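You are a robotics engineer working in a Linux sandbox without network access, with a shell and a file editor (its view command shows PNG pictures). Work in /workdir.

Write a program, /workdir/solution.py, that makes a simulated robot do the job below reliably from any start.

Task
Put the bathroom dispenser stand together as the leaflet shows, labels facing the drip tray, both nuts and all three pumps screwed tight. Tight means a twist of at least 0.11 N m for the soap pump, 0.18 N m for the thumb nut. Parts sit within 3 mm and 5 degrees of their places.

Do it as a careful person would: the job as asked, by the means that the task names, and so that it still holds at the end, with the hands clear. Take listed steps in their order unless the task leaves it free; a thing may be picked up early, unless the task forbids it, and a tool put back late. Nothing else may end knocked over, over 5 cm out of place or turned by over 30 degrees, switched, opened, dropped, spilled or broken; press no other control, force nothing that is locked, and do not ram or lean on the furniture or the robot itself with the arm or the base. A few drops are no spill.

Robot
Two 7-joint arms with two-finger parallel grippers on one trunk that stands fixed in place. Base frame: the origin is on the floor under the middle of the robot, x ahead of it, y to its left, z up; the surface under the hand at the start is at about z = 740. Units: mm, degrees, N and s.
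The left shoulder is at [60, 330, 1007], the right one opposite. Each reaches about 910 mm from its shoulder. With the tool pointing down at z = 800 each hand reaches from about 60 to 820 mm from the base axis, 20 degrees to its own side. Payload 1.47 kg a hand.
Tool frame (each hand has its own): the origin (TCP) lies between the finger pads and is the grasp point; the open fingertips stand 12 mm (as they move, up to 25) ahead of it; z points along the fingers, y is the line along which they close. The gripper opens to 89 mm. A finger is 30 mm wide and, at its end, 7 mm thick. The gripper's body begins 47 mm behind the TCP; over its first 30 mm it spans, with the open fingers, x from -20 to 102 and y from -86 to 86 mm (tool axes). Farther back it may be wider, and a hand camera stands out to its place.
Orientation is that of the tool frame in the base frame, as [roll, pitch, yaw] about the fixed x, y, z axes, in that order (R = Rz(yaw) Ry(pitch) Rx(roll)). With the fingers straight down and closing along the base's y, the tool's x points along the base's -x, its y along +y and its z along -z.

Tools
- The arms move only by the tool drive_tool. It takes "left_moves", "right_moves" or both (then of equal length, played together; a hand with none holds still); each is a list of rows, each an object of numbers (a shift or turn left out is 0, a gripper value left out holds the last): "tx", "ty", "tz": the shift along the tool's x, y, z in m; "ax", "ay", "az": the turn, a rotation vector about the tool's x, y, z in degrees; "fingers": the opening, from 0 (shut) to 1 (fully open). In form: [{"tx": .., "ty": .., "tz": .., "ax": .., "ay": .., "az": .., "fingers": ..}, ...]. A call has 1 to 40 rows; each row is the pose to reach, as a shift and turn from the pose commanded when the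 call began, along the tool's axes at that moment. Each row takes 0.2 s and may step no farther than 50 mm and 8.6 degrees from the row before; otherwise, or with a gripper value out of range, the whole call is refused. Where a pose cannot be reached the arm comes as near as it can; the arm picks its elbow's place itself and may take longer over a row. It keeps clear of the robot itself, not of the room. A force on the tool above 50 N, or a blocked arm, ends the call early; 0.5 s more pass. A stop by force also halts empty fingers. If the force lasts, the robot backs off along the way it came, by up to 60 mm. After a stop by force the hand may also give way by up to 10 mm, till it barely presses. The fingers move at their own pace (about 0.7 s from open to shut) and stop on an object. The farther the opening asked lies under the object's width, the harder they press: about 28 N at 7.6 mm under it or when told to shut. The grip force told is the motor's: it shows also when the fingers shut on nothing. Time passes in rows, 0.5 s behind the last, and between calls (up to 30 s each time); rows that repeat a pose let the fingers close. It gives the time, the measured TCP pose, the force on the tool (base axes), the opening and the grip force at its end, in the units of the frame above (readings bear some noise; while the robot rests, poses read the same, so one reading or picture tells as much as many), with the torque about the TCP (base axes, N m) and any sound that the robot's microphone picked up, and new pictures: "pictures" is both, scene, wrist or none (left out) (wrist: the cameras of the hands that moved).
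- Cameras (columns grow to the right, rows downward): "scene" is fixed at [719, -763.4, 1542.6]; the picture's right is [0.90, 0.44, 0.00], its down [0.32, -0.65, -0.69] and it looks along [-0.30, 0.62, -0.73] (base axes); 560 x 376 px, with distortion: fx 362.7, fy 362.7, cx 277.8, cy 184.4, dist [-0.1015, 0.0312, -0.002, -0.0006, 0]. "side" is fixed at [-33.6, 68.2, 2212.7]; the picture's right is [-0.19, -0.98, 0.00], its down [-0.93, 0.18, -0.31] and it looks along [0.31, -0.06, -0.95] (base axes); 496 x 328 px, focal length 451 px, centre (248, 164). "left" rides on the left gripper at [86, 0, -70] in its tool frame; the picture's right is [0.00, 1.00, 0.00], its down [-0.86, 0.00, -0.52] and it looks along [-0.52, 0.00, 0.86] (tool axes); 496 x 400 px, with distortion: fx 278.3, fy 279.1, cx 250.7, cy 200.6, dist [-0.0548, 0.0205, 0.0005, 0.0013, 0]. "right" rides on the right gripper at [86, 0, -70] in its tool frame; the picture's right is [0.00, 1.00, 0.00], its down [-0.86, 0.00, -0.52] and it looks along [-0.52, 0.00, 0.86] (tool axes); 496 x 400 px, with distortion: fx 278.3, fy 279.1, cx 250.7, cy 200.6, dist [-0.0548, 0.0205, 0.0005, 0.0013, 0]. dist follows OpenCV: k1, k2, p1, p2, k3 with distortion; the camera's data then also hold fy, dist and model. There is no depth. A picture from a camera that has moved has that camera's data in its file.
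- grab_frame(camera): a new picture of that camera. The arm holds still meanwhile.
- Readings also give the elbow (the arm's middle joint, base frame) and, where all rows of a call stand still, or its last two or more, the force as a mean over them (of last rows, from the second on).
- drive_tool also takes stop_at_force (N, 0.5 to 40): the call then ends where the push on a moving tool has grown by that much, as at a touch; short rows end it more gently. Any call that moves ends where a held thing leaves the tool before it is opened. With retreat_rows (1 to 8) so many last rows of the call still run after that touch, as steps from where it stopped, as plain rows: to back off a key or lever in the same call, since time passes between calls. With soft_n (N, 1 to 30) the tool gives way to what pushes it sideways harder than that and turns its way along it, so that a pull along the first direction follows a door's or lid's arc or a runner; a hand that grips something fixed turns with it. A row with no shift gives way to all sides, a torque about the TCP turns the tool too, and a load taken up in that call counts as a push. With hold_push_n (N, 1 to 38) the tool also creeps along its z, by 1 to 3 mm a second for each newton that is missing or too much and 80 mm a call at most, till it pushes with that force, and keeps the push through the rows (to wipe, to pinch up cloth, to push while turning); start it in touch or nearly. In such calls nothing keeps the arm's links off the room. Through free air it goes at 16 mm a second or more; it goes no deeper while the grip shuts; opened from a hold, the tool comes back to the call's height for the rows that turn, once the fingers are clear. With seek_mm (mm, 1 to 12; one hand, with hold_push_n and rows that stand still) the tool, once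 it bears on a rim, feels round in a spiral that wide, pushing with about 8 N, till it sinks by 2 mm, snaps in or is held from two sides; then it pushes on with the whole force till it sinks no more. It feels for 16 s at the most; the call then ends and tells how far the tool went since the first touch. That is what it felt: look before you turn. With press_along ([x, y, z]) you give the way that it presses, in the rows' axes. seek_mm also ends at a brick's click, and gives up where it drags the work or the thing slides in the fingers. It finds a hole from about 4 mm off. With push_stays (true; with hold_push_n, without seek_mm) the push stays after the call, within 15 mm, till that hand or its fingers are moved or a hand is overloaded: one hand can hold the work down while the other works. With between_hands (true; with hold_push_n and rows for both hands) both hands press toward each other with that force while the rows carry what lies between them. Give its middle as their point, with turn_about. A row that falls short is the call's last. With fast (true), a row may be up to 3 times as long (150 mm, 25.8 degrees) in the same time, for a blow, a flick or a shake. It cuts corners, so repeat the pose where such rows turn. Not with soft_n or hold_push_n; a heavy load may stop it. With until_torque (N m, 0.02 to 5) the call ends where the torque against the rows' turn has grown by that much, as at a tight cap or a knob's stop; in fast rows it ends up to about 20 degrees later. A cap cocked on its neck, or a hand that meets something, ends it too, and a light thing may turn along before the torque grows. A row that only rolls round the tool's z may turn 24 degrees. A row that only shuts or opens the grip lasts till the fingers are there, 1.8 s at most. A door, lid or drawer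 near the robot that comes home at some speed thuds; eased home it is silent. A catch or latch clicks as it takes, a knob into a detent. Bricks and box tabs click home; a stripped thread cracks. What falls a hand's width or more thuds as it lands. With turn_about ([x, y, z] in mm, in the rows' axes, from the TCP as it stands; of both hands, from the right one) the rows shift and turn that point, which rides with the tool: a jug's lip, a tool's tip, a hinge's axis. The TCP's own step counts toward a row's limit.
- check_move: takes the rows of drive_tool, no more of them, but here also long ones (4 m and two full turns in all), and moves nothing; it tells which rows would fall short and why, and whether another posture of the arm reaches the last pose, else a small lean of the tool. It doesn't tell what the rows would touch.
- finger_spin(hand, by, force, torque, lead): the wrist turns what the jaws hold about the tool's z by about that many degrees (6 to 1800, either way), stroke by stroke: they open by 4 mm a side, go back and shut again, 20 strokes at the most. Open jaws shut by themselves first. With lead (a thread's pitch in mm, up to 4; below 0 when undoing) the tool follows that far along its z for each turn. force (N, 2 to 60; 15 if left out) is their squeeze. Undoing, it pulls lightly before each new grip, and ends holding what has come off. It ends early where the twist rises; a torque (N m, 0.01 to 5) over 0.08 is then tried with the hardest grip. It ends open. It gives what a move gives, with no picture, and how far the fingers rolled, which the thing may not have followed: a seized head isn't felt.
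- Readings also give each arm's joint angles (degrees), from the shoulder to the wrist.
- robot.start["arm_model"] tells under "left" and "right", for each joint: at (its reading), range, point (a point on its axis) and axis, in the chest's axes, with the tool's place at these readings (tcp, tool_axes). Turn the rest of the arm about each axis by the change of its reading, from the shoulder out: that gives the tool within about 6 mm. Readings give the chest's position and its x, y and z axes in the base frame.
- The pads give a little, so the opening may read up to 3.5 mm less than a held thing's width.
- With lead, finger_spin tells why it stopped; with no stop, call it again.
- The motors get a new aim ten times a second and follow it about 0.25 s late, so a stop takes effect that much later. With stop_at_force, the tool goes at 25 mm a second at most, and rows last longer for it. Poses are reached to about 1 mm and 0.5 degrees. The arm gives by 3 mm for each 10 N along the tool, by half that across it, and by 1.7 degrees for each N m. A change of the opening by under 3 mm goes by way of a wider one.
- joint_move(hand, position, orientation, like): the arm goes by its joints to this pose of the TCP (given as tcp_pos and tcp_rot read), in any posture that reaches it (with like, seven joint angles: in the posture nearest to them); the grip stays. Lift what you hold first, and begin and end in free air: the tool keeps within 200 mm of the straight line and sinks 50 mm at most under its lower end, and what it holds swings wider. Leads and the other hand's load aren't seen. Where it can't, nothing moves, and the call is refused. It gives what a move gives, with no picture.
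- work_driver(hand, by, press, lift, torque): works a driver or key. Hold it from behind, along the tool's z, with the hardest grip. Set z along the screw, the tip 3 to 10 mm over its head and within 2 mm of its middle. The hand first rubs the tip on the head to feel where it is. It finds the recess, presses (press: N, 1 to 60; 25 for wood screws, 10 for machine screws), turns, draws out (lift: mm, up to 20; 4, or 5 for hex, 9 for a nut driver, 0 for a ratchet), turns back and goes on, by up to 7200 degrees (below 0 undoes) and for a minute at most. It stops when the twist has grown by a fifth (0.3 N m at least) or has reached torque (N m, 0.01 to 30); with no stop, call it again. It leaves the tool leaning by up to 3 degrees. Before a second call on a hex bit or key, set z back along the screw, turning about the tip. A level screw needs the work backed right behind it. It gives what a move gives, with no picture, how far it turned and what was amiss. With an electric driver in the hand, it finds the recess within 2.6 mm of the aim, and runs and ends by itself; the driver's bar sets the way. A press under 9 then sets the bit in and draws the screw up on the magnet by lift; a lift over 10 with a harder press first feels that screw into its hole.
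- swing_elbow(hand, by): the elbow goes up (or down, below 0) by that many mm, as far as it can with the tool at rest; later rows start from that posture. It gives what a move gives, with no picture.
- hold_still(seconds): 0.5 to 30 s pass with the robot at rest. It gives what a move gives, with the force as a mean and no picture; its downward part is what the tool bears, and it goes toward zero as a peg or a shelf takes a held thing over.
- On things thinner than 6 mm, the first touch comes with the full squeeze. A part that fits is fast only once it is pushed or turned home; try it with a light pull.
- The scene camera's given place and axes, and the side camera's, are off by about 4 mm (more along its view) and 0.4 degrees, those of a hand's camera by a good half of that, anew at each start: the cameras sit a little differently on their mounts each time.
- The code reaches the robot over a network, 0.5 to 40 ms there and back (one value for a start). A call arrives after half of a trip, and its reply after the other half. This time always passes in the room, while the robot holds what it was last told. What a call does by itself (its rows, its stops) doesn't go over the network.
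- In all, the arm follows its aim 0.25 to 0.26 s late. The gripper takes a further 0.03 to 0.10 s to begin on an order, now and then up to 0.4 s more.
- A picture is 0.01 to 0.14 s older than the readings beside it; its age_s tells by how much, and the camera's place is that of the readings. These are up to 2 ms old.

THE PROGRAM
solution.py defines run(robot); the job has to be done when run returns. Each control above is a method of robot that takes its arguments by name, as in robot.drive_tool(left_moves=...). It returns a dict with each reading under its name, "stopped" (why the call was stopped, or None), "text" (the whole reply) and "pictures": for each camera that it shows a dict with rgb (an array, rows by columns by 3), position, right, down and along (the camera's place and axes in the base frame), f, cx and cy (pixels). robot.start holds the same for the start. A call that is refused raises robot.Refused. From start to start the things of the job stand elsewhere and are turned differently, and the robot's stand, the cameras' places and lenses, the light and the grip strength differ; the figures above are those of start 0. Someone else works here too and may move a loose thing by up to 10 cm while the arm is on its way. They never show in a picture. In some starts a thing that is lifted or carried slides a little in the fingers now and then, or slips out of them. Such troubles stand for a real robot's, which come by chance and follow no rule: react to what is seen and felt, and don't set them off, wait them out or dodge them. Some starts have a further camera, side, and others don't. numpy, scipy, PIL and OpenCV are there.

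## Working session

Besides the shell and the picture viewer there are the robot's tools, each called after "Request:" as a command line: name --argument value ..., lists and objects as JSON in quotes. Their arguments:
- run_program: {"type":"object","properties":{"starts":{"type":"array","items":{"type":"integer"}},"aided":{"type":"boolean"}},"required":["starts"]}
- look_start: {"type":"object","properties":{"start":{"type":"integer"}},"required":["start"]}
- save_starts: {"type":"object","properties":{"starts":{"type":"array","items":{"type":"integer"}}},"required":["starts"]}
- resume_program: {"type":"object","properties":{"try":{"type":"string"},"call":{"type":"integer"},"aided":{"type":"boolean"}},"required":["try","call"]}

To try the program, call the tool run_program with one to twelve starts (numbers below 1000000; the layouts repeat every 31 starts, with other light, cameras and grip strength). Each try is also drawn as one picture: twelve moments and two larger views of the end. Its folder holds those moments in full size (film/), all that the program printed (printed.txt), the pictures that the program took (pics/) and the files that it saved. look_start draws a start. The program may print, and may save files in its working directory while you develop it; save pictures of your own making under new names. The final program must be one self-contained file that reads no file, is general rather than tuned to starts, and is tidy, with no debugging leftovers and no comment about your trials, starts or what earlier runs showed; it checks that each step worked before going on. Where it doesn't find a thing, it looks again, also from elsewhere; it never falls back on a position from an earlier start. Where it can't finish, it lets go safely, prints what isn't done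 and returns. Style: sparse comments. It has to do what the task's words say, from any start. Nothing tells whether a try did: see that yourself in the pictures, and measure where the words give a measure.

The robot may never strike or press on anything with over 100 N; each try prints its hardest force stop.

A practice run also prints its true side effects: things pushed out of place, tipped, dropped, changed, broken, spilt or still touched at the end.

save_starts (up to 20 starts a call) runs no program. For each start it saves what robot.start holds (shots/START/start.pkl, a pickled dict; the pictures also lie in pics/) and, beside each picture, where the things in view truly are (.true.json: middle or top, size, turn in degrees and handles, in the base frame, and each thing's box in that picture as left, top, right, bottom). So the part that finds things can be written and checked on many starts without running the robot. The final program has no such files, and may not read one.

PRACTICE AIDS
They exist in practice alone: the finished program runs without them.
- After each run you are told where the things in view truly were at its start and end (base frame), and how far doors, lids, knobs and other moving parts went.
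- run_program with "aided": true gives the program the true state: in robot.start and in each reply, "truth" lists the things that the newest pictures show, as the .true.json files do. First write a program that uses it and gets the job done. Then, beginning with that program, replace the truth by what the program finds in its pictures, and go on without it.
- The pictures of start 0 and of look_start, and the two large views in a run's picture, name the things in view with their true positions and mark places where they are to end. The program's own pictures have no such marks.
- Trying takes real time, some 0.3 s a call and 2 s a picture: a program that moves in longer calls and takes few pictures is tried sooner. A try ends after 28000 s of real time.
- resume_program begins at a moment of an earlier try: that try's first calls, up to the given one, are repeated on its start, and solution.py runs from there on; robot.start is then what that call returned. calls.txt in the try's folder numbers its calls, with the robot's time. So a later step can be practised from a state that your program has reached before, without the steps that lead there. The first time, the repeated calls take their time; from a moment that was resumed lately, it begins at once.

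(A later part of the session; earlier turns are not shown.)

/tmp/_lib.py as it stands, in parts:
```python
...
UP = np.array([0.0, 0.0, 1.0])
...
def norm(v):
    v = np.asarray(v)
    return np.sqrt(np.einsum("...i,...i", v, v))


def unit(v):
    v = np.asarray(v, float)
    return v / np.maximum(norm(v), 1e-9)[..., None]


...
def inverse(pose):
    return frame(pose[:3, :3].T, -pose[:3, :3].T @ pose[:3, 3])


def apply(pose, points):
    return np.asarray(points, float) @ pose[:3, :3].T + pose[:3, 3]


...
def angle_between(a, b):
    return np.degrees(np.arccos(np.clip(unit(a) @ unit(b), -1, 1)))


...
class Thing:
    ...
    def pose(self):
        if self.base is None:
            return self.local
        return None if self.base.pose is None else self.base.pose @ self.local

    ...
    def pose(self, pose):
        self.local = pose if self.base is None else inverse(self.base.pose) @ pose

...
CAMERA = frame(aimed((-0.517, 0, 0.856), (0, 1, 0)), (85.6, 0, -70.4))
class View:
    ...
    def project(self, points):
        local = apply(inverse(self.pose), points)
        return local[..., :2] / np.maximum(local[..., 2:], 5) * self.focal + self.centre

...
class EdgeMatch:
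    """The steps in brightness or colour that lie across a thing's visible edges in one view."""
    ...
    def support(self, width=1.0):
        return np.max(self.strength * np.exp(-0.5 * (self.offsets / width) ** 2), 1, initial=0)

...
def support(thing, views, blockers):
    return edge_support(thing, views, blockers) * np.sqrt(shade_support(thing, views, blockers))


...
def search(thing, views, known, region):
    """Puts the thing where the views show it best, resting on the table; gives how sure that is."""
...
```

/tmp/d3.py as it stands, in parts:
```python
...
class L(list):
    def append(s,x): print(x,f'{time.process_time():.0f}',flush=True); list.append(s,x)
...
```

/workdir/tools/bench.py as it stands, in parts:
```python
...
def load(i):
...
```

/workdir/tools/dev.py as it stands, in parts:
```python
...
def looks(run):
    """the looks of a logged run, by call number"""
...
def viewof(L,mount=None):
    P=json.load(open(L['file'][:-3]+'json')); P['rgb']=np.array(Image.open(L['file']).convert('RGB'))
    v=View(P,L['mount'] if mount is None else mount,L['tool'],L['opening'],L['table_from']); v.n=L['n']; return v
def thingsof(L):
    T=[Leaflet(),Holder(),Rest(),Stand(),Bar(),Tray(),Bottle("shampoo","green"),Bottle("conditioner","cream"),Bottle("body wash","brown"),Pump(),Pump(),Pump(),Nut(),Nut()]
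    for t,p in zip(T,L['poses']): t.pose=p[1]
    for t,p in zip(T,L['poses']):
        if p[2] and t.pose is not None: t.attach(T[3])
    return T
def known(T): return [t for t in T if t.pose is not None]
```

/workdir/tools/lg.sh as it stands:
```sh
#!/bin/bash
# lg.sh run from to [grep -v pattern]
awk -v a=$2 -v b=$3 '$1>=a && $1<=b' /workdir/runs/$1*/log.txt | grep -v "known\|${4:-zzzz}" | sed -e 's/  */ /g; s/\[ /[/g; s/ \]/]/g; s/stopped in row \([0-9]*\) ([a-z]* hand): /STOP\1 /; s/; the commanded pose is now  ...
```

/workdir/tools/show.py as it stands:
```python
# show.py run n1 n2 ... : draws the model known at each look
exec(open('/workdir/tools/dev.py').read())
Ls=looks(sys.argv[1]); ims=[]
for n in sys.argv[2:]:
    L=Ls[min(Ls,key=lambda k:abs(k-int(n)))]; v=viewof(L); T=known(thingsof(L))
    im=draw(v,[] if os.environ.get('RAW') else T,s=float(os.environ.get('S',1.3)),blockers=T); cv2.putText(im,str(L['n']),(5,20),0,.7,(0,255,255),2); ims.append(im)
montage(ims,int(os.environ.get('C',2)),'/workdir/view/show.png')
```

```bash
cd /workdir; cat src/p3_fit.py
```

```text
# ---------------------------------------------------------------- pictures

CAMERA = frame(aimed((-0.517, 0, 0.856), (0, 1, 0)), (85.6, 0, -70.4))


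class View:
    """A picture without distortion. Its camera's mount error is shared, and is refined in place."""

    def __init__(self, picture, mount, tool=None, opening=0, table_from=440):
        self.focal = np.array([picture["f"], picture.get("fy", picture["f"])])
        self.centre = np.array([picture["cx"], picture["cy"]])
        rgb = np.asarray(picture["rgb"])
        self.size = np.array(rgb.shape[1::-1])
        matrix = np.vstack([np.c_[np.diag(self.focal), self.centre], UP])
        maps = cv2.initUndistortRectifyMap(matrix, np.array(picture.get("dist", np.zeros(5)), float), None,
                                           matrix, tuple(self.size), cv2.CV_32FC1)
        straight = cv2.remap(rgb.astype(np.float32), *maps, cv2.INTER_CUBIC, borderMode=cv2.BORDER_REPLICATE)
        self.smooth = cv2.GaussianBlur(np.maximum(straight, 0), (0, 0), 0.6)
        place = picture["position"] if tool is None else apply(tool, CAMERA[:3, 3])
        self.given = frame(aimed(picture["along"], picture["right"]), place)
        self.mount, self.tool, self.table_from = mount, tool, table_from
        self.free = np.zeros(rgb.shape[:2], np.float32)
        self.free[3:-3, 3:-3] = 1
        if tool is not None:
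            for hull in finger_hulls(opening):
                self.paint(self.free, apply(tool, hull), 0, grow=3)

    @property
    def pose(self):
        return self.given @ shift(*self.mount[:3]) @ turn(*self.mount[3:])

    @property
    def eye(self):
        return self.pose[:3, 3]

    def project(self, points):
        local = apply(inverse(self.pose), points)
        return local[..., :2] / np.maximum(local[..., 2:], 5) * self.focal + self.centre

    def rays(self, pixels):
        flat = (np.asarray(pixels, float) - self.centre) / self.focal
        return unit(np.concatenate([flat, np.ones_like(flat[..., :1])], -1)) @ self.pose[:3, :3].T

    def paint(self, image, corners, value, grow=0):
        hull = cv2.convexHull(np.round(self.project(corners) * 8).astype(np.int32))
        cv2.fillConvexPoly(image, hull, value, shift=3)
        if grow:
            cv2.polylines(image, [hull], True, value, 2 * grow, shift=3)

    def tones(self):
        """Logarithms of the colours, with the table's as zero."""
        def terms(pixels):
            u, v = np.moveaxis(pixels / self.size * 2 - 1, -1, 0)
            return np.stack([1 + 0 * u, u, v, u * u, u * v, v * v], -1)

        logs = np.log(self.smooth + 2)
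        pixels = self.project(lattice(np.arange(self.table_from, 1000, 6), np.arange(-550, 550, 6), (TABLE,)))
        pixels = pixels[sample(self.free, pixels) > 0.5]
        if len(pixels) < 300:
            return logs - np.median(logs, (0, 1))
        values, basis = sample(logs, pixels), terms(pixels)
        light = np.vstack([np.median(values, 0), np.zeros((5, 3))])
        for width in (0.2, 0.12, 0.08):
            miss = values - basis @ light
            weighted = basis.T * np.exp(-(miss.mean(1) / width) ** 2 - (np.ptp(miss, axis=1) / 0.05) ** 2)
            stiff = np.diag([1e-6] + [0.004 * len(pixels)] * 5)
            light = np.linalg.solve(weighted @ basis + stiff, weighted @ values)
        return logs - terms(np.dstack(np.meshgrid(*map(np.arange, self.size)))) @ light

    def shades(self):
        red, green, blue = np.moveaxis(self.tones().astype(np.float32), -1, 0)
        light, chroma = (red + green + blue) / 3, np.hypot(red - green, green - blue)
        hue, vivid = np.degrees(np.arctan2(green - blue, red - green)), ramp(chroma, 0.12, 0.22)
        dark = ramp(light, -0.35, -0.65) * ramp(chroma, 0.35, 0.22)
        sharp = cv2.GaussianBlur(np.abs(light - cv2.GaussianBlur(light, (0, 0), 2)), (0, 0), 1.5)
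        ridge = light - cv2.morphologyEx(light, cv2.MORPH_OPEN, cv2.getStructuringElement(cv2.MORPH_ELLIPSE, (11, 11)))
        grey = 1 - cv2.dilate(np.maximum(vivid, cv2.blur(ramp(light, -0.8, -1.1), (5, 5))), np.ones((5, 5)))
        shades = {name: vivid * ramp(np.abs(hue - middle), width + 5, width - 3) for name, middle, width in
                  (("green", 140, 30), ("brown", 30, 19), ("wood", 53, 10), ("brass", 76, 13))}
        shades.update(dark=dark, light=1 - dark, white=ramp(light, 0.05, 0.25) * (1 - vivid),
                      cream=ramp(cv2.blur(red - blue, (3, 3)), 0.01, 0.05) * (1 - vivid),
                      steel=ramp(sharp, 0.015, 0.06) * grey,
                      plain=ramp(sharp, 0.05, 0.015) * (1 - vivid) * ramp(np.abs(light), 0.6, 0.25),
                      tube=cv2.dilate(ramp(ridge, 0.06, 0.22) * ramp(light, -0.7, -0.1), np.ones((2, 2))))
        shades["not cream"] = 1 - shades["cream"] * shades["white"]
        return shades

    def depths(self, things):
        """How far from the eye the nearest of these things is, at each pixel."""
        pixels = np.dstack(np.meshgrid(*(np.arange(1, size, 3) for size in self.size)))
        rays = self.rays(pixels).reshape(-1, 3)
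        depths = np.min([np.full(len(rays), 9999)] + [thing.entry(self.eye, rays) for thing in things], 0)
        return cv2.resize(depths.reshape(pixels.shape[:2]).astype(np.float32), tuple(self.size),
                          interpolation=cv2.INTER_NEAREST)

    def sees(self, points, blockers):
        seen = sample(self.free, self.project(points)) > 0.9
        for thing in blockers:
            if seen.any():
                seen[seen] = ~thing.hides(self.eye, points[seen])
        return seen


def sample(image, pixels):
    shape = pixels.shape[:-1]
    flat = pixels.reshape(-1, 2).astype(np.float32)
    padded = np.pad(flat, ((0, 256 - len(flat) % 256), (0, 0))).reshape(-1, 256, 2)
    values = cv2.remap(image, padded, None, cv2.INTER_LINEAR).reshape(-1, *image.shape[2:])
    return values[:len(flat)].reshape(shape + image.shape[2:])


class EdgeMatch:
    """The steps in brightness or colour that lie across a thing's visible edges in one view."""

    def __init__(self, thing, view, blockers, reach, own=False):
        pose = view.pose
        eye = pose[:3, 3]
        rows = thing.outline(eye, max(1.5, 4 * norm(thing.middle - eye) / view.focal[0]))
        if own:
            rows = rows[~thing.hides(eye, rows[:, :3])]
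        else:
            rows = rows[view.sees(rows[:, :3], [thing] + [b for b in blockers if b is not thing])]
        self.points, normals, tones = rows[:, :3], rows[:, 3:6], rows[:, 6:]
        local, local_normals = apply(inverse(pose), self.points), normals @ pose[:3, :3]
        across = unit(local_normals[:, :2])
        scale = (view.focal[0] / local[:, 2] / norm(local_normals[:, :2]))[:, None]
        lever = np.radians(np.cross(self.points - thing.pose[:3, 3], normals))
        self.by_pose = scale * np.c_[normals, lever]
        self.by_mount = -scale * np.c_[local_normals, np.radians(np.cross(local, local_normals))]

        pitch = 0.7
        steps = np.arange(-reach - 2, reach + 2.01, pitch)
        pixels = view.project(self.points)[:, None] + steps[:, None] * across[:, None]
        along = across[:, None, ::-1] * [1, -1]
        profile = np.mean([sample(view.smooth, pixels + k * along) for k in (-1.2, 0, 1.2)], 0)
        slope = (profile[:, 2:] - profile[:, :-2]) / (2 * pitch) / (profile.mean(1, keepdims=True) + 30)
        size = norm(slope) / np.sqrt(3) * (tones * slope.sum(-1) <= 0)
        before, at, after = size[:, :-2], size[:, 1:-1], size[:, 2:]
        peak = (at > before) & (at >= after)
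        if not own:
            peak &= sample(view.free, pixels[:, 2:-2]) > 0.5
        self.offsets = steps[2:-2] + pitch * 0.5 * (before - after) / np.minimum(before - 2 * at + after, -1e-9) * peak
        self.strength = peak * at ** 2 / (at ** 2 + 0.04 ** 2)

    def support(self, width=1.0):
        return np.max(self.strength * np.exp(-0.5 * (self.offsets / width) ** 2), 1, initial=0)

    def pull(self, moved, width):
        misses = self.offsets - moved[:, None]
        weights = self.strength * np.exp(-0.5 * (misses / width) ** 2)
        total = weights.sum(1)
        return (weights * self.offsets).sum(1) / (total + 1e-9), total / (total + 0.15)


def freedom(shifts, turns, axes=np.eye(3)):
    """How far a pose may be off along and about these axes, as a basis of twists."""
    return np.kron(np.eye(2), axes) * np.r_[shifts, turns]


FLAT = freedom((20, 20, 0), (0, 0, 15))
TUMBLED = freedom((10, 10, 6), (10, 10, 10))
MOUNT_SPREAD = np.array([2.0, 2.0, 2.0, 0.2, 0.2, 0.2])


def fit(thing, views, blockers, basis=FLAT, widths=(4, 2, 1)):
    """Moves the thing till its edges meet those in the views; gives the part of them that is borne out."""
    total = np.zeros(basis.shape[1])
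    for width in widths:
        matches = [EdgeMatch(thing, view, blockers, 2.5 * width) for view in views]
        step = np.zeros_like(total)
        for _ in range(8):
            normal, right = np.eye(len(step)), -total
            for match in matches:
                jacobian = match.by_pose @ basis
                target, weight = match.pull(jacobian @ step, width)
                weighted = jacobian.T * weight / (1 + width) ** 2
                normal, right = normal + weighted @ jacobian, right + weighted @ target
            step = np.linalg.solve(normal, right)
        thing.pose, total = nudged(thing.pose, basis @ step), total + step
    return edge_support(thing, views, blockers)


def best_fit(thing, variants, views, blockers, *fitting):
    results = []
    for thing.pose in variants:
        results.append((fit(thing, views, blockers, *fitting), evidence(thing, views, blockers), thing.pose))
    score, _, thing.pose = max(results, key=lambda result: result[1])
    return score


def edge_shares(thing, views, blockers):
    return np.concatenate([EdgeMatch(thing, view, blockers, 2).support() for view in views])


def edge_support(thing, views, blockers):
    shares = edge_shares(thing, views, blockers)
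    return shares.sum() / (len(shares) + 5)


def evidence(thing, views, blockers):
    """How much more of its edges is borne out than chance would give."""
    return np.sum(edge_shares(thing, views, blockers) - 0.25)


def calibrate(things, views, blockers, fingers=(), widths=(2, 1.2, 0.8, 0.8)):
    """Refines the cameras' mounts together with the poses of things that stand on the table."""
    mounts = list({id(view.mount): view.mount for view in views}.values())
    count = 6 * (len(things) + len(mounts))
    slot = {id(item): slice(6 * i, 6 * i + 6) for i, item in enumerate(list(things) + mounts)}
    for width in widths:
        pairs = [(t, v, EdgeMatch(t, v, blockers, 2.5 * width)) for t in things for v in views]
        pairs += [(None, v, EdgeMatch(ShutFingers(v.tool), v, (), 4 * width, own=True)) for v in fingers]
        step = np.zeros(count)
        for _ in range(8):
            normal, right = np.eye(count), np.zeros(count)
            for mount in mounts:
                right[slot[id(mount)]] = -mount / MOUNT_SPREAD
            for thing, view, match in pairs:
                jacobian = np.zeros((len(match.points), count))
                jacobian[:, slot[id(view.mount)]] = match.by_mount * MOUNT_SPREAD
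                if thing:
                    jacobian[:, slot[id(thing)]] = match.by_pose @ FLAT
                target, weight = match.pull(jacobian @ step, width if thing else 1.5 * width)
                weighted = jacobian.T * weight / (1 + width) ** 2
                normal, right = normal + weighted @ jacobian, right + weighted @ target
            step = np.linalg.solve(normal, right)
        for thing in things:
            thing.pose = nudged(thing.pose, FLAT @ step[slot[id(thing)]])
        for mount in mounts:
            mount += MOUNT_SPREAD * step[slot[id(mount)]]


def shade_support(thing, views, blockers):
    """How well the views show the thing's shades where it is thought to be."""
    others, result = [b for b in blockers if b is not thing], 1.0
    for shade, points in thing.probes:
        points = apply(thing.pose, points)
        values = np.concatenate([sample(v.shades[shade], v.project(points))[v.sees(points, others)] for v in views])
        result *= (values.sum() + 0.3) / (len(values) + 1)
    return result ** (1 / len(thing.probes))


def support(thing, views, blockers):
    return edge_support(thing, views, blockers) * np.sqrt(shade_support(thing, views, blockers))


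def likely_poses(thing, rests, views, known, region, count, doubt):
    """Where in the region, in which of these rests and how turned the thing best meets its probes.

    Doubt is the weight, counted in views, that speaks against every place.
    """
    step = 3 if thing.bounds.half.max() < 60 else 5
    margin = int(norm(thing.bounds.half) / step) * 2 + 12
    xs, ys = (np.arange(low - margin * step, high + margin * step, step) for low, high in region)
    grid = np.stack(np.meshgrid(xs, ys, 0, indexing="ij"), -1)[:, :, 0]
    usable = [view.free.copy() for view in views]
    for view, mask in zip(views, usable):
        for other in known:
            if other.colour in (thing.colour, "white") or (other.colour, thing.colour) == ("wood", "brown"):
                for solid in other.solids:
                    view.paint(mask, apply(other.pose, solid.corners), 0, grow=1)

    depths = [view.depths(known) for view in views]

    @functools.cache
    def layer(shade, level):
        total, weight, points = 0.1, doubt, grid + (TABLE + 5 * level) * UP
        for view, mask, depth in zip(views, usable, depths):
            pixels = view.project(points).astype(np.float32)
            seen = cv2.remap(mask if shade == thing.colour else view.free, pixels, None, cv2.INTER_NEAREST)
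            seen *= cv2.remap(depth, pixels, None, cv2.INTER_NEAREST) > norm(points - view.eye) - 10
            total = total + seen * cv2.remap(view.shades[shade], pixels, None, cv2.INTER_LINEAR)
            weight = weight + seen
        return total / weight

    def strip(image, i, j):
        return image[margin + i:len(xs) - margin + i, margin + j:len(ys) - margin + j]

    floor = np.full(grid.shape[:2], TABLE)
    for other in known:
        for solid in other.solids:
            corners = apply(other.pose, solid.corners)
            hull = cv2.convexHull(((corners[:, :2] - grid[0, 0, :2]) / step).astype(np.int32)[:, ::-1].copy())
            floor = np.maximum(floor, cv2.fillConvexPoly(np.zeros_like(floor), hull, corners[:, 2].max()))
    floor = strip(ndimage.maximum_filter(floor, 2 * int(norm(thing.bounds.half) / step) + 1), 0, 0)

    poses, best = [], np.zeros(floor.shape, np.float32)
    which = np.zeros(best.shape, int)
    for rest in rests:
        period = thing.period if rest[2, 2] > 0.999 else 360
        borne = floor > TABLE + apply(rest, thing.skin(10))[:, 2].min() - 15
        for yaw in np.arange(0, period, thing.yaw_step) if borne.any() else ():
            poses.append(turn(z=yaw) @ rest)
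            score = borne
            for shade, points in thing.probes:
                cells = np.round(apply(poses[-1], points) / [step, step, 5]).astype(int).tolist()
                score = score * sum(strip(layer(shade, k), i, j) for i, j, k in cells) / len(cells)
            which[score > best], best = len(poses) - 1, np.maximum(best, score)
    peaks = np.argwhere((best == ndimage.maximum_filter(best, 7)) & (best > 0.2 ** len(thing.probes)))
    peaks = sorted(map(tuple, peaks), key=lambda cell: -best[cell])[:count]
    return [shift(*(strip(grid, 0, 0)[cell] + TABLE * UP)) @ poses[which[cell]] for cell in peaks]


def spout_turns(pump, views, blockers):
    """The two turns of a pump about its axis that put the spout on something dark."""
    poses = [pump.pose @ turn(z=roll) for roll in range(0, 360, 10)]
    tips = np.array([apply(pose, lattice((0,), (-20, -25, -30), (96,))) for pose in poses])
    dark = sum(sample(view.shades["dark"] * view.free, view.project(tips)).sum(1) for view in views)
    room = [tips[..., 2] - TABLE] + [other.distance(tips) for other in blockers if other is not pump]
    dark = (dark + 0.1) * (np.min(room, (0, 2)) > -3)
    dark = dark * (dark >= ndimage.maximum_filter1d(dark, 7, mode="wrap"))
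    return [poses[i] for i in np.argsort(-dark)[:2]]


def settle(thing, views, blockers):
    """Fits the thing from where it roughly is; gives how well edges and shades bear the result out."""
    if isinstance(thing, Pump):
        fit(thing, views, blockers, TUMBLED, (6, 3))
        best_fit(thing, spout_turns(thing, views, blockers), views, blockers, TUMBLED, (3, 1.5, 1))
    else:
        moves, basis = (thing.mistaken_for, FLAT) if thing.flat else (thing.rolled, TUMBLED)
        best_fit(thing, [thing.pose] + [thing.pose @ move for move in moves], views, blockers, basis, (6, 3, 1.5, 1))
    return support(thing, views, blockers)


def settle_upright(thing, views, blockers):
    """Fits the thing in a seat, where it can only shift and turn a little."""
    spouted = isinstance(thing, Pump)
    poses = [thing.pose] + (spout_turns(thing, views, blockers) if spouted else [])
    best_fit(thing, poses, views, blockers, freedom((1.5, 1.5, 1), (0, 0, 15 if spouted else 2)), (4, 2, 1))
    return support(thing, views, blockers)


def in_seat(thing, views, blockers):
    """Refines the pose of a thing that is taken to be in its seat; False if the views don't bear that out."""
    height, score = thing.pose[2, 3], settle_upright(thing, views, blockers)
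    seated, backing = thing.pose, evidence(thing, views, blockers)
    fit(thing, views, blockers, TUMBLED)
    askew = not thing.seated and evidence(thing, views, blockers) > 1.3 * backing
    thing.pose = seated
    return thing.seated and not askew and score > 0.8 * thing.sure and abs(seated[2, 3] - height) < 2.8


def unsteadiness(thing, known):
    """From 0 to 1, as the thing would float, or be sunk in the table or in another thing."""
    skin = apply(thing.pose, thing.skin(6))
    solid = [other for other in known if not (isinstance(other, Bottle) and isinstance(thing, (Bar, Pump)))]
    return ramp(max(gaps(skin, 0, known).min(), -np.percentile(gaps(skin, 0, solid), 3)), 2, 8)


def search(thing, views, known, region):
    """Puts the thing where the views show it best, resting on the table; gives how sure that is."""
    results = [(0, None)]
    for thing.pose in likely_poses(thing, thing.rests, views, known, region, 6, 0.3):
        showing = [view for view in views if view.sees(thing.corners, ()).any()]
        if showing:
            score = settle(thing, showing, known + thing.riders)
            core = apply(thing.pose, [solid.mid for solid in thing.solids[:2]])
            if all(other.distance(core).min() > -1 for other in known):
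                results.append((score, thing.pose))
    score, thing.pose = max(results, key=lambda result: result[0])
    return score


def search_fallen(thing, views, known, region):
    """The same for a thing that may lie anyhow, on others or in its seat, which takes two views to tell."""
    def judged(liking=1.0):
        shown = sum(view.sees(apply(thing.pose, thing.probes[0][1]), known).mean() for view in views)
        trust = liking * ramp(shown, 0.7, 1.6) * (1 - 0.6 * unsteadiness(thing, known))
        rank = evidence(thing, views, known) * shade_support(thing, views, known) ** 0.3
        return trust * rank, trust * support(thing, views, known), thing.pose

    rough, results = [], [(0, 0, None)]
    poses = likely_poses(thing, thing.rests, views, known, region, 3, 1)
    poses += likely_poses(thing, thing.tumbles(), views, known, region, 6, 1.5)
    if thing.target is not None:
        seat = thing.target.poses[0]
        for depth in {0, thing.target.sink / 2, thing.target.sink}:
            thing.pose = shift(z=-depth) @ seat
            settle_upright(thing, views, known)
            results.append(judged(1.3 if thing.seated else 1))
        poses += [shift(z=4) @ seat] + [shift(z=10) @ seat @ turn(z=yaw) @ turn(x=20) for yaw in range(0, 360, 90)]
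    for thing.pose in poses:
        if thing.flat:
            settle(thing, views, known)
            results.append(judged(1.07))
        fit(thing, views, known, TUMBLED, (6, 3, 1.5))
        rough.append(judged())
    for *_, thing.pose in sorted(rough, key=lambda result: -result[0])[:3]:
        settle(thing, views, known)
        results.append(judged())
    _, score, thing.pose = max(results, key=lambda result: result[0])
    return score


def find_label(bottle, blockers):
    """Turns the bottle's frame so that -y is the labelled face; else gives the faces that are still in doubt."""
    others, contrasts = [b for b in blockers if b is not bottle], np.full(4, np.nan)
    faces = np.array([bottle.pose @ turn(z=90 * side) for side in range(4)])
    blank_heights = (10, 16, 22) if bottle.flat else (85, 87, 89)
    for side, face in enumerate(faces):
        label, blank = (apply(face, lattice((-8, 0, 8), (-21.8,), z)) for z in ((40, 48, 62, 70), blank_heights))
        best = 0.22
        for view in bottle.views:
            facing = unit(label.mean(0) - view.eye) @ face[:3, 1]
            seen = [points[view.sees(points, others)] for points in (label, blank)]
            if facing > best and min(map(len, seen)) > 3:
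                inner, outer = (np.median(np.log(sample(view.smooth, view.project(p)) + 2).mean(1)) for p in seen)
                contrasts[side], best = (outer - inner) * (1 if bottle.colour == "cream" else -1), facing
    likely = contrasts > 0.6 if np.any(contrasts > 0.6) else ~(contrasts < 0.4)
    if likely.sum() == 1:
        bottle.pose, bottle.label_found = faces[likely][0], True
    return -faces[likely if likely.any() else ~likely, :3, 1]
```

```bash
cd /workdir; export OMP_NUM_THREADS=1 OPENBLAS_NUM_THREADS=1; W=230 tools/lg.sh 031_start139 519 530 "support\|evidence\| fit \|best_fit"; python3 tools/show.py 031_start139 522 529; cp view/show.png view/a.png; python3 tools/show.py 031_start149 574 601; python3 -c "
import cv2,numpy as np
cv2.imwrite('view/show.png',np.vstack([cv2.imread('view/a.png'),cv2.imread('view/show.png')]))"
```

```text
 519 931.4 > r d2 [0 0 0 0 0 0] {'hp': 9, 'seek_mm': 4, '} @[531.5 21.2 907.4] q[70 18 -27 116 -48 36 98] F[1.7 4.9 8.1] T[0.09, -0.25, 0.15] w31.3 the right tool went since the first touch: [0.1, -3.7, 0.9]
 519 931.4 = lower False 
 520 932.6 > r d3 [47.2 -4.2 -54.8 -1.1 -0.6 0.2] @[532.1 17.8 972.7] q[70 13 -25 111 -42 46 89] F[0.9 -0.2 0] T[-0.01, 0.01, -0.03] w31.3
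 521 933.3 > r d1 [0 0 0 0 0 0] @[532.2 18 973.2] q[70 12 -25 111 -42 46 89] F[0.5 -0.1 -0.5] T[0.0, 0.03, 0.01] w31.3
 522 933.3 look right [554.1 13.9 1078.8]
 522 933.3 = in_hand True soap pump [538.1 25.9 934.8] yaw163.2 tilt33.0 | true [537.0, 25.0, 933.0] 163.0 36 err[1.1 0.9 1.8] [-8.7 0 -11.1] 
 522 933.3 = check_stand 
 523 937.1 > r d5 [2.2 -5.5 -9.9 0.8 33 0.4] @[531.3 24.7 982.3] q[82 17 -28 117 -83 58 129] F[0.8 0.4 0] T[-0.01, 0.03, -0.03] w31.3
 523 937.1 lower 3 True
 524 938.9 > r d2 [-26.6 0.2 8.7 0 0 0] {f6} @[530.7 24.9 954.8] q[81 20 -28 117 -84 57 132] F[0.5 -0.7 0.4] T[-0.02, -0.01, 0.02] w31.3
 525 939.6 > r d1 [-0.6 0.4 -0.6 0 0 0] {f6} @[529.7 24.4 953.9] q[81 20 -28 118 -84 58 132] F[0.7 0.3 0.1] T[-0.01, 0.0, -0.05] w31.3
 526 940.7 > r d3 [-59.3 0 20.1 0 0 0] {f6} @[530.6 25 950.8] q[80 21 -28 117 -84 57 133] F[-0.9 -0.3 -0.1] T[0.01, -0.03, -0.01] w31.3 STOP1  changed by as much as was asked; the commanded pose now lies on the row's line, as far 
 527 955.8 > r d2 [0 0 0 0 0 0] {'hp': 9, 'seek_mm': 4, '} @[533.6 28.2 934.5] q[79 25 -26 114 -82 60 135] F[-0.7 0.5 2.2] T[0.05, -0.01, 0.0] w30.7 the right tool went since the first touch: [2.9, 2.9, -16.0] STOP2 it sank and be
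 527 955.8 = lower False 
 528 956.9 > r d2 [45 4.4 -16.3 2.8 -1.4 -0.8] @[529.4 25.2 981.9] q[79 16 -26 117 -83 58 128] F[-0.1 0.8 -0.7] T[0.06, 0.05, 0.01] w30.7
 529 956.9 look right [493 36.5 1082.9]
 529 956.9 = in_hand True soap pump [553.2 28.2 968.4] yaw163.8 tilt14.1 | true [553.0, 27.0, 951.0] 166.0 9 err[0.2 1.2 17.4] [12.3 0 -6.3] 
 529 956.9 !! check_stand the stand is not where it was
 529 956.9 !! put the stand is not where it was
 529 956.9 !! bring the stand is not where it was
 529 956.9 !! fasten the stand is not where it was
 529 956.9 recover
 529 956.9 set_aside
 530 956.9 look right [493 36.5 1082.9]
 530 956.9 = in_hand True soap pump [553 28.4 969.5] yaw163.9 tilt15.0 | true [553.0, 27.0, 951.0] 166.0 9 err[0 1.4 18.5] [1.4 0 0.1] 
 530 956.9 put soap pump [553 28.4 969.5] yaw163.9 tilt15.0 | true [553.0, 27.0, 951.0] 166.0 9 err[0 1.4 18.5] grasp([17.9 0.4 68] z[-0.83, -0.0, -0.55]) place([330.5 -110.1 770.1] base=None)
```

View /workdir/view/show.png

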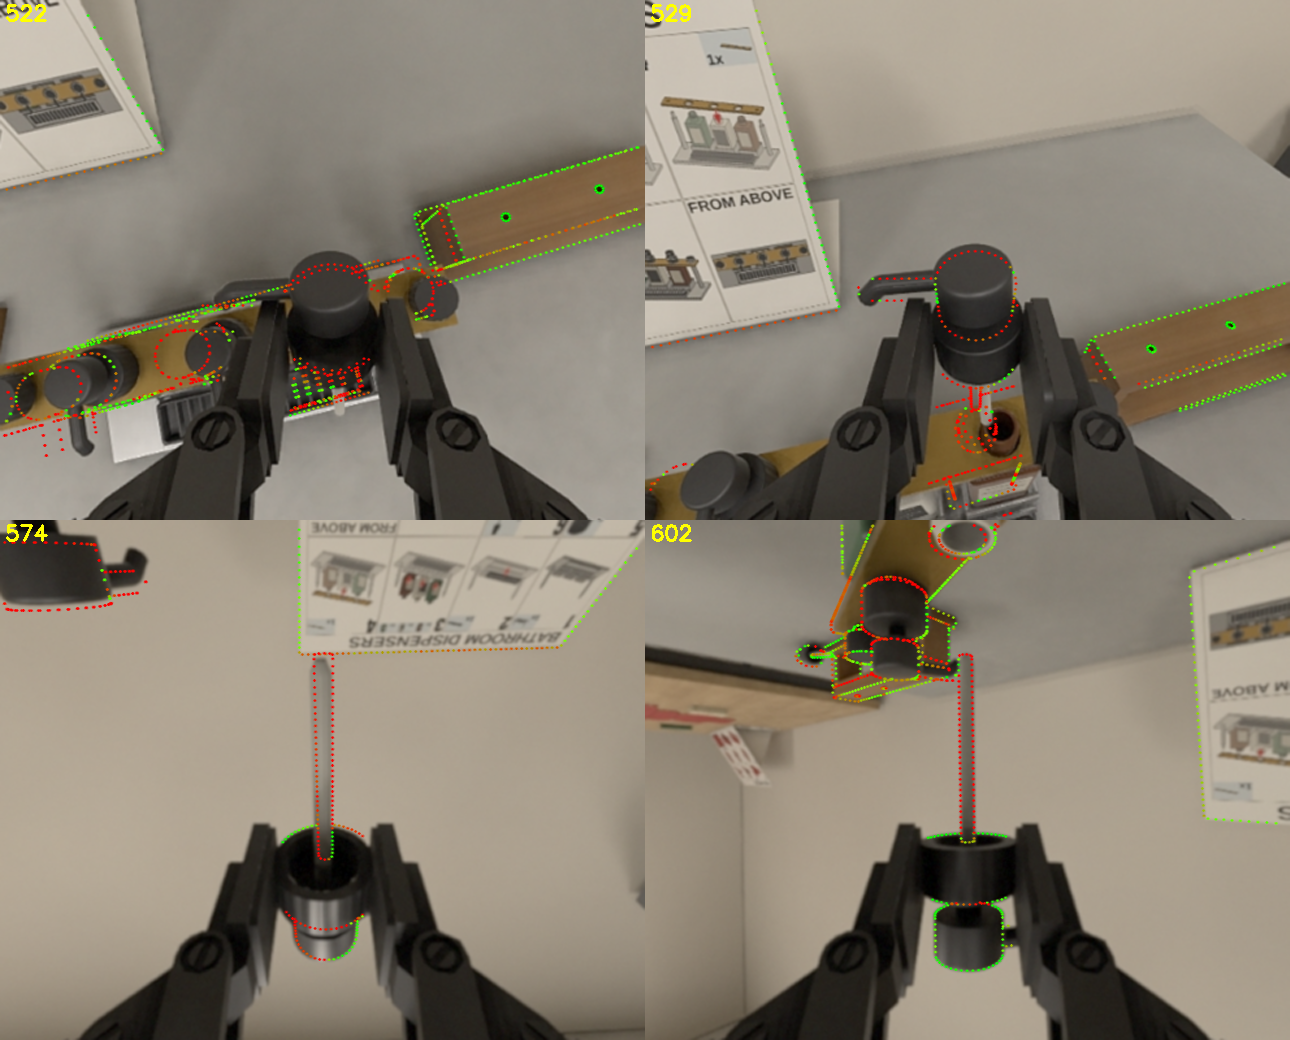

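```bash
cd /workdir; export OMP_NUM_THREADS=1 OPENBLAS_NUM_THREADS=1; sed -n 50,90p tools/dev.py; cat > /tmp/a.py <<'E'
exec(open('/workdir/tools/dev.py').read())
for run,ns in (('031_start149',(574,575)),('031_start139',(522,529))):
  Ls=looks(run)
  for n in ns:
    L=Ls[n]; v=viewof(L); T=known(thingsof(L)); S=[t for t in T if t.name=='stand'][0]
    m=EdgeMatch(S,v,T,2); print(run,n,len(m.points),m.support().sum(), v.eye, v.pose[:3,2])
    if n==574: print(m.points[:50], v.project(m.points)[:50], apply(inverse(v.pose),m.points)[:50])
E
python3 /tmp/a.py; W=230 tools/lg.sh 031_start139 500 519 "support\|evidence\| fit \|best_fit"
```

```text
        try: L=pickle.load(f)
        except EOFError: break
        assert L['side'] in p
        L['file']=p; out[L['n']]=L
    return out
def viewof(L,mount=None):
    P=json.load(open(L['file'][:-3]+'json')); P['rgb']=np.array(Image.open(L['file']).convert('RGB'))
    v=View(P,L['mount'] if mount is None else mount,L['tool'],L['opening'],L['table_from']); v.n=L['n']; return v
def thingsof(L):
    T=[Leaflet(),Holder(),Rest(),Stand(),Bar(),Tray(),Bottle("shampoo","green"),Bottle("conditioner","cream"),Bottle("body wash","brown"),Pump(),Pump(),Pump(),Nut(),Nut()]
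    for t,p in zip(T,L['poses']): t.pose=p[1]
    for t,p in zip(T,L['poses']):
        if p[2] and t.pose is not None: t.attach(T[3])
    return T
def known(T): return [t for t in T if t.pose is not None]
031_start149 574 53 3.0665737974941827 [397.73 -18.92 885.51] [0.85 0.04 0.52]
[[501.49 -71.49 882.  ]
 [499.66 -72.13 882.  ]
 [497.97 -73.07 882.  ]
 [496.47 -74.29 882.  ]
 [495.19 -75.74 882.  ]
 [494.17 -77.38 882.  ]
 [493.45 -79.18 882.  ]
 [493.04 -81.07 882.  ]
 [492.96 -83.   882.  ]
 [509.05 -72.14 882.  ]
 [507.23 -71.49 882.  ]
 [505.32 -71.16 882.  ]
 [503.39 -71.16 882.  ]
 [509.27 -72.24 883.1 ]
 [509.27 -72.24 885.3 ]
 [509.27 -72.24 887.5 ]
 [509.27 -72.24 889.7 ]
 [509.27 -72.24 891.9 ]
 [509.27 -72.24 894.1 ]
 [501.49 -71.49 895.2 ]
 [499.66 -72.13 895.2 ]
 [497.97 -73.07 895.2 ]
 [496.47 -74.29 895.2 ]
 [495.19 -75.74 895.2 ]
 [494.17 -77.38 895.2 ]
 [493.45 -79.18 895.2 ]
 [493.04 -81.07 895.2 ]
 [492.96 -83.   895.2 ]
 [493.21 -84.92 895.2 ]
 [493.77 -86.77 895.2 ]
 [494.64 -88.49 895.2 ]
 [495.79 -90.05 895.2 ]
 [497.18 -91.39 895.2 ]
 [509.05 -72.14 895.2 ]
 [507.23 -71.49 895.2 ]
 [505.32 -71.16 895.2 ]
 [503.39 -71.16 895.2 ]
 [497.64 -91.73 894.1 ]
 [534.58 -74.67 888.2 ]
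 [533.52 -75.34 888.21]
 [531.45 -75.88 888.21]
 [529.39 -76.41 888.21]
 [527.32 -76.95 888.21]
 [525.26 -77.49 888.21]
 [523.19 -78.02 888.21]
 [533.32 -74.59 894.39]
 [531.26 -75.12 894.39]
 [529.19 -75.66 894.39]
 [527.13 -76.2  894.39]
 [525.06 -76.73 894.39]] [[ 62.17  17.76]
 [ 56.72  17.53]
 [ 50.27  17.31]
 [ 43.    17.11]
 [ 35.11  16.94]
 [ 26.87  16.8 ]
 [ 18.58  16.71]
 [ 10.58  16.67]
 [  3.16  16.68]
 [ 72.42  18.67]
 [ 71.64  18.46]
 [ 69.67  18.23]
 [ 66.51  18.  ]
 [ 73.56  22.68]
 [ 75.77  30.51]
 [ 77.92  38.15]
 [ 80.02  45.6 ]
 [ 82.07  52.88]
 [ 84.08  59.98]
 [ 76.48  65.84]
 [ 71.69  66.47]
 [ 66.    67.08]
 [ 59.53  67.66]
 [ 52.49  68.18]
 [ 45.11  68.61]
 [ 37.65  68.95]
 [ 30.39  69.17]
 [ 23.62  69.26]
 [ 17.6   69.23]
 [ 12.56  69.07]
 [  8.68  68.79]
 [  6.07  68.4 ]
 [  4.79  67.93]
 [ 85.07  63.53]
 [ 84.54  64.05]
 [ 82.94  64.61]
 [ 80.25  65.22]
 [  3.03  63.88]
 [101.83  38.72]
 [ 99.12  38.8 ]
 [ 95.65  38.93]
 [ 92.08  39.07]
 [ 88.39  39.22]
 [ 84.58  39.37]
 [ 80.64  39.52]
 [104.92  55.69]
 [101.64  56.08]
 [ 98.26  56.48]
 [ 94.77  56.9 ]
 [ 91.16  57.33]] [[-57.37 -55.48  84.68]
 [-57.92 -54.51  83.1 ]
 [-58.79 -53.61  81.63]
 [-59.93 -52.79  80.3 ]
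 [-61.32 -52.09  79.15]
 [-62.91 -51.51  78.22]
 [-64.67 -51.09  77.54]
 [-66.54 -50.82  77.12]
 [-68.47 -50.73  76.98]
 [-58.37 -59.39  91.11]
 [-57.64 -58.46  89.58]
 [-57.22 -57.48  87.97]
 [-57.13 -56.48  86.32]
 [-58.47 -58.56  91.87]
 [-58.47 -56.68  93.01]
 [-58.46 -54.81  94.16]
 [-58.45 -52.93  95.3 ]
 [-58.44 -51.05  96.45]
 [-58.43 -49.17  97.59]
 [-57.32 -44.21  91.55]
 [-57.87 -43.24  89.97]
 [-58.73 -42.34  88.5 ]
 [-59.88 -41.52  87.17]
 [-61.27 -40.82  86.02]
 [-62.86 -40.24  85.1 ]
 [-64.62 -39.82  84.41]
 [-66.49 -39.55  83.99]
 [-68.42 -39.46  83.85]
 [-70.34 -39.53  83.98]
 [-72.22 -39.77  84.4 ]
 [-73.98 -40.18  85.07]
 [-75.59 -40.73  85.99]
 [-76.99 -41.42  87.13]
 [-58.32 -48.12  97.99]
 [-57.59 -47.19  96.45]
 [-57.17 -46.21  94.84]
 [-57.08 -45.21  93.19]
 [-77.36 -42.58  86.93]
 [-62.06 -67.3  116.03]
 [-62.69 -66.72 115.09]
 [-63.13 -65.63 113.31]
 [-63.57 -64.54 111.53]
 [-64.01 -63.46 109.75]
 [-64.44 -62.37 107.96]
 [-64.88 -61.28 106.18]
 [-61.9  -61.36 118.17]
 [-62.34 -60.27 116.39]
 [-62.78 -59.18 114.61]
 [-63.22 -58.09 112.83]
 [-63.66 -57.   111.05]]
031_start149 575 53 4.430564325372118 [397.73 -18.92 885.51] [0.85 0.04 0.52]
031_start139 522 407 123.01751926914727 [ 554.11   13.88 1078.82] [ 0.13 -0.04 -0.99]
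031_start139 529 129 18.72673377338412 [ 493.03   36.47 1082.91] [ 0.62 -0.17 -0.76]
 500 884.0 > r d1 [0 0 0 0 0 0] @[652 -248.2 775.1] q[7 56 -18 69 44 84 78] F[0.8 -0.4 0.9] T[-0.02, -0.04, 0.0] w32.1
 501 886.4 > r d2 [-21.1 16.6 -36.1 0 0 0] {f14} @[651 -247.1 821.2] q[7 52 -18 69 43 87 80] F[-0.3 -0.5 -0.4] T[-0.01, -0.01, 0.0] w32.1
 501 886.4 = take soap pump [654.3 -215.1 799.3] yaw-4.2 tilt90.3 | true [656.0, -217.0, 752.0] -4.0 90 err[-1.7 1.9 47.3] 
 501 886.4 put soap pump [654.3 -215.1 799.3] yaw-4.2 tilt90.3 | true [656.0, -217.0, 752.0] -4.0 90 err[-1.7 1.9 47.3] grasp([20.4 0 81.8] z[-0.87, 0.0, -0.5]) place([552.4 18.6 800.6] base=body wash)
 502 892.2 > r d25 [-281.5 186.7 46.7 42.1 88.5 -78.4] @[531.7 25 986] q[77 13 -26 115 -71 52 115] F[0.4 0 -1.1] T[0.03, 0.04, 0.0] w32.1
 503 892.2 look right [515.6 30.9 1092.6]
 503 892.2 = in_hand True soap pump [557.7 27.2 949.1] yaw164.0 tilt1.9 | true [555.0, 29.0, 955.0] 162.0 1 err[2.7 -1.8 -5.9] [-1.9 0 7.6] 
 503 892.2 = check_stand 
 504 894.9 > r d1 [2.8 0.1 -4.7 -0.1 -1.8 0] @[529 26.3 990.9] q[76 12 -26 115 -68 52 112] F[-0.3 0 -0.7] T[-0.02, 0.0, 0.0] w32.1
 504 894.9 lower 3 False
 505 896.6 > r d2 [-23.8 0 14.8 0 0 0] {f6} @[529.5 25.6 961.9] q[79 16 -30 116 -69 49 116] F[-0.2 -0.5 -0.5] T[0.02, -0.01, -0.01] w32.1
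 506 897.3 > r d1 [0.1 0.3 0.5 0 0 0] {f6} @[530.2 24.6 961.8] q[79 16 -30 116 -69 48 116] F[-1.1 0.4 -1] T[0.04, -0.01, -0.02] w32.1
 507 900.4 > r d3 [-53.6 -0.2 32.8 0 0 0] {f6} @[529.8 23.3 898.9] q[78 23 -29 117 -73 44 125] F[-0.4 0.8 0.5] T[0.01, 0.03, -0.02] w32.1
 508 901.1 > r d1 [-0.2 -1.3 -0.1 0 0 0] {f6} @[530.2 26.2 899] q[78 23 -29 116 -72 44 125] F[0.6 -0.6 0.8] T[0.02, 0.05, -0.03] w32.1
 509 901.8 > r d1 [-0.1 0.8 0.2 0 0 0] {f6} @[530.5 25 898.9] q[78 23 -29 116 -73 44 125] F[0.3 0.1 -0.2] T[-0.01, 0.0, 0.0] w32.1
 510 902.6 > r d1 [-2.2 0.6 1.4 0 0 0] {f6} @[530.7 25.2 895.5] q[77 23 -29 116 -73 44 125] F[0.2 0 -0.4] T[-0.01, 0.02, 0.04] w32.1
 511 903.3 > r d1 [-0.1 0.2 -0.4 0 0 0] {f6} @[529.5 24.8 895.7] q[78 23 -29 117 -73 44 125] F[0.4 0 -0.2] T[0.0, -0.02, -0.01] w32.1
 512 904.0 > r d1 [0.2 -0.3 0.3 0 0 0] {f6} @[529.6 24.7 895.7] q[78 23 -29 117 -73 44 125] F[0.3 0.5 -0.8] T[0.01, -0.01, -0.01] w32.1
 513 905.4 > r d4 [-11.9 0 7.4 0 0 0] {f6} @[531.5 24.7 883] q[77 25 -29 116 -74 43 127] F[2.2 1 3] T[-0.09, -0.04, 0.0] w32.1
 513 905.4 = lower False 
 514 906.9 > r d5 [91.7 0.1 -56.9 0 0 0] @[531.1 25.4 989.6] q[77 13 -28 115 -68 51 112] F[0 0.4 0] T[0.02, -0.02, -0.02] w31.5
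 515 906.9 look right [518.3 30.9 1096.7]
 515 906.9 = in_hand True soap pump [560.7 26.7 969.7] yaw164.0 tilt18.5 | true [554.0, 27.0, 952.0] 159.0 5 err[6.7 -0.3 17.7] [26.4 0 14.5] 
 515 906.9 = check_stand 
 516 909.9 > r d3 [-6.9 0.5 7.7 0.2 -18.5 0.2] @[533.2 24.6 980.6] q[70 12 -25 110 -42 46 89] F[-0.4 -1 -0.6] T[0.01, 0.05, -0.01] w31.5
 516 909.9 lower 3 True
 517 911.6 > r d2 [-17.9 0.1 21.6 0 0 0] {f6} @[532.5 23.9 951.5] q[69 15 -25 112 -44 43 93] F[0.3 0.9 -0.9] T[-0.04, -0.01, -0.03] w31.5
 518 914.3 > r d3 [-40.2 0.3 48.5 0 0 0] {f6} @[531.4 24.4 906.9] q[71 19 -28 114 -46 38 97] F[0.2 -0.9 1.2] T[-0.04, -0.01, 0.0] w31.5 STOP3  changed by as much as was asked; the commanded pose now lies on the row's line, as far 
 519 931.4 > r d2 [0 0 0 0 0 0] {'hp': 9, 'seek_mm': 4, '} @[531.5 21.2 907.4] q[70 18 -27 116 -48 36 98] F[1.7 4.9 8.1] T[0.09, -0.25, 0.15] w31.3 the right tool went since the first touch: [0.1, -3.7, 0.9]
 519 931.4 = lower False 
```

```bash
cd /workdir; export OMP_NUM_THREADS=1 OPENBLAS_NUM_THREADS=1; ls tools; cat > /tmp/a.py <<'E'
exec(open('/workdir/tools/dev.py').read())
import re
rows=[]
for d in sorted(glob.glob('/workdir/runs/02[4-9]*')+glob.glob('/workdir/runs/03*')):
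    if not os.path.exists(d+'/looks.pkl'): continue
    Ls={}; f=open(d+'/looks.pkl','rb')
    while True:
        try: L=pickle.load(f); Ls[L['n']]=L
        except EOFError: break
    for l in open(d+'/log.txt'):
        m=re.search(r'^ *(\d+).*= in_hand (\w+) soap pump \[([^]]*)\] yaw(\S+) tilt(\S+) \| true \[([^]]*)\] (\S+) (\S+) err\[([^]]*)\]',l)
        if not m or int(m[1]) not in Ls: continue
        L=Ls[int(m[1])]; P=L['poses'][L['held']][1]; eye=apply(L['tool'],CAMERA[:3,3])
        e=apply(inverse(P),eye)-[0,0,70]; ang=angle_between(unit(e),UP)
        if float(m[5])>60: continue
        rows.append((ang,d.split('/')[-1],int(m[1]),m[2],np.array(m[9].split(),float),float(m[5]),float(m[8])))
rows.sort(key=lambda r:r[0])
for lo in range(0,180,15):
    R=[r for r in rows if lo<=r[0]<lo+15]
    if R:
        e=np.array([norm(r[4]) for r in R]); t=np.array([abs(r[5]-r[6]) for r in R])
        print(lo,len(R),'err med %.1f p90 %.1f max %.1f | tilt med %.1f p90 %.1f'%(np.median(e),np.percentile(e,90),e.max(),np.median(t),np.percentile(t,90)))
for r in rows:
    if norm(r[4])>4.5 or abs(r[5]-r[6])>4: print(int(r[0]),*r[1:])
E
python3 /tmp/a.py
```

```text
ba.py
bd.sh
bench.py
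bs.sh
bx.sh
byaw.py
cases.py
conf.py
det.py
dev.py
ed.py
geo.py
hyp.py
last.sh
lay.py
lg.sh
mock.py
mont.py
near.py
opt.py
ov.py
pumps.py
show.py
showcase.py
snaps.py
tight.py
top.py
0 22 err med 2.9 p90 7.8 max 18.9 | tilt med 1.6 p90 5.7
15 67 err med 3.8 p90 17.5 max 18.9 | tilt med 2.8 p90 14.8
30 26 err med 2.3 p90 15.8 max 21.3 | tilt med 0.9 p90 23.1
45 17 err med 1.9 p90 10.6 max 17.4 | tilt med 3.0 p90 28.7
60 1 err med 1.5 p90 1.5 max 1.5 | tilt med 0.8 p90 0.8
75 1 err med 2.0 p90 2.0 max 2.0 | tilt med 0.4 p90 0.4
90 3 err med 1.4 p90 1.9 max 2.0 | tilt med 0.5 p90 0.6
120 4 err med 8.7 p90 12.4 max 12.5 | tilt med 12.7 p90 24.7
135 1 err med 5.2 p90 5.2 max 5.2 | tilt med 2.6 p90 2.6
150 5 err med 14.1 p90 14.9 max 15.0 | tilt med 30.8 p90 31.0
0 027_start65 689 True [-3.8  3.6  0.4] 32.6 34.0
1 027_start65 857 False [  5.8  13.1 -12.4] 19.2 60.0
8 025_start34 499 True [ 2.5 -2.7 -0.3] 5.8 11.0
9 031_start135 845 True [0.5 2.  6.5] 2.4 4.0
10 028_start121 540 True [-0.6  4.2  3.9] 0.3 6.0
12 031_start135 856 True [0.6 2.9 6.1] 2.5 5.0
13 027_start68 1247 True [-1.  -3.6  7. ] 6.8 2.0
14 031_start139 566 True [ 1.9 -2.4 14.5] 7.5 39.0
15 031_start135 864 True [ 1.2  2.8 13. ] 0.2 4.0
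15 028_start112 628 True [-0.6 -4.2 11.5] 11.6 1.0
15 031_start139 530 True [ 0.   1.4 18.5] 15.0 9.0
16 031_start135 872 True [-1.5  7.8  7.2] 6.6 9.0
16 027_start65 618 True [ 1.6  4.6 -4.7] 1.2 1.0
16 027_start65 658 True [-1.3  1.8 -5.6] 0.0 4.0
16 031_start139 515 True [ 6.7 -0.3 17.7] 18.5 5.0
16 030_start41 554 True [  6.3 -12.3  11. ] 28.5 1.0
16 027_start65 679 True [-3.   8.1 -5.6] 0.6 2.0
16 030_start33 516 True [-2.1  2.6  0.4] 4.8 0.0
16 031_start135 833 True [ 1.2  0.7 -6.4] 5.0 7.0
16 027_start65 1005 True [-0.7 -2.6 -6.4] 3.8 4.0
16 025_start34 490 True [ 4.6 -3.9  4.1] 10.3 1.0
17 027_start65 684 True [-0.5 12.1 12.1] 18.1 3.0
17 027_start65 838 True [ 3.1  8.8 14.9] 18.8 1.0
17 027_start68 1208 True [14.3  2.   5.6] 12.1 10.0
17 031_start139 503 True [ 2.7 -1.8 -5.9] 1.9 1.0
17 027_start65 858 False [  5.8  13.1 -12.4] 19.2 60.0
17 028_start121 534 True [0.1 3.7 3.6] 8.3 3.0
17 031_start128 672 True [-1.   3.2  7.8] 8.7 0.0
18 027_start65 896 True [ 1.   4.6 16.5] 18.8 4.0
19 031_start140 403 True [-5.  -1.5  4.6] 40.0 43.0
19 027_start65 939 True [ 2.8  7.9 15.6] 21.0 1.0
19 031_start144 401 True [ 1.5 -0.7  0.6] 29.9 35.0
19 031_start131 687 True [ 4.4 -1.4 -1.8] 28.8 40.0
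19 031_start141 385 True [ 3.3 -0.9 -0.2] 31.4 39.0
20 027_start65 852 True [ 3.   7.5 15.6] 21.0 1.0
20 027_start65 802 True [ 0.9  4.1 16.4] 19.9 5.0
20 027_start65 650 True [ 1.9  5.  -5.1] 4.3 3.0
20 031_start135 631 True [ 1.4  0.6 -0.1] 33.5 39.0
20 027_start65 766 True [-0.7  0.4 -5.6] 2.3 7.0
21 031_start139 574 True [-2.2 -1.6  1.4] 45.1 51.0
27 025_start34 416 True [-2.7  0.1  6. ] 3.0 3.0
28 027_start65 701 True [-4.7  3.   1.3] 0.4 0.0
29 031_start139 529 True [ 0.2  1.2 17.4] 14.1 9.0
30 027_start65 694 True [-4.6  3.   1.7] 1.9 1.0
30 027_start65 952 True [-1.7  1.9  3.8] 2.1 8.0
30 031_start135 736 True [13.4 -6.5  1.3] 2.4 2.0
34 031_start139 555 True [-6.1 -7.5 19. ] 14.2 9.0
43 031_start141 375 True [-1.1  2.2 15.8] 24.5 2.0
43 031_start140 397 True [-8.2 -3.8 12.7] 25.5 2.0
43 031_start144 395 True [-0.4  2.6 16. ] 25.0 1.0
43 031_start128 491 True [-0.6 -0.6 13.8] 22.8 0.0
44 027_start62 876 True [-0.5 -2.3 15.4] 23.9 0.0
45 031_start135 624 True [-1.6  0.9 15.1] 26.1 0.0
45 031_start131 679 True [-3.2  2.  17. ] 26.5 1.0
46 030_start39 1183 True [-2.1 -1.8  1.9] 11.5 7.0
47 031_start128 455 False [-0.1 -6.6 -3.6] 0.3 33.0
47 031_start128 456 False [-0.1 -6.6 -3.6] 0.3 33.0
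48 031_start131 759 True [0.5 0.9 1.3] 1.3 6.0
131 028_start112 512 True [-9.3  6.3  5.5] 26.7 1.0
134 031_start149 574 True [-4.2 -1.5 -2.5] 6.0 3.0
134 031_start131 403 True [-6.7 10.2 -1.3] 23.3 1.0
141 031_start149 575 True [-3.7 -1.6 -3.3] 5.6 3.0
158 031_start131 437 True [-7.2 11.3 -6.7] 0.2 31.0
158 031_start131 426 True [-7.6 11.  -6.5] 0.2 31.0
158 031_start131 452 True [-6.8 11.  -0.9] 0.8 32.0
158 031_start131 416 True [-6.8 10.3 -6.9] 0.5 29.0
```

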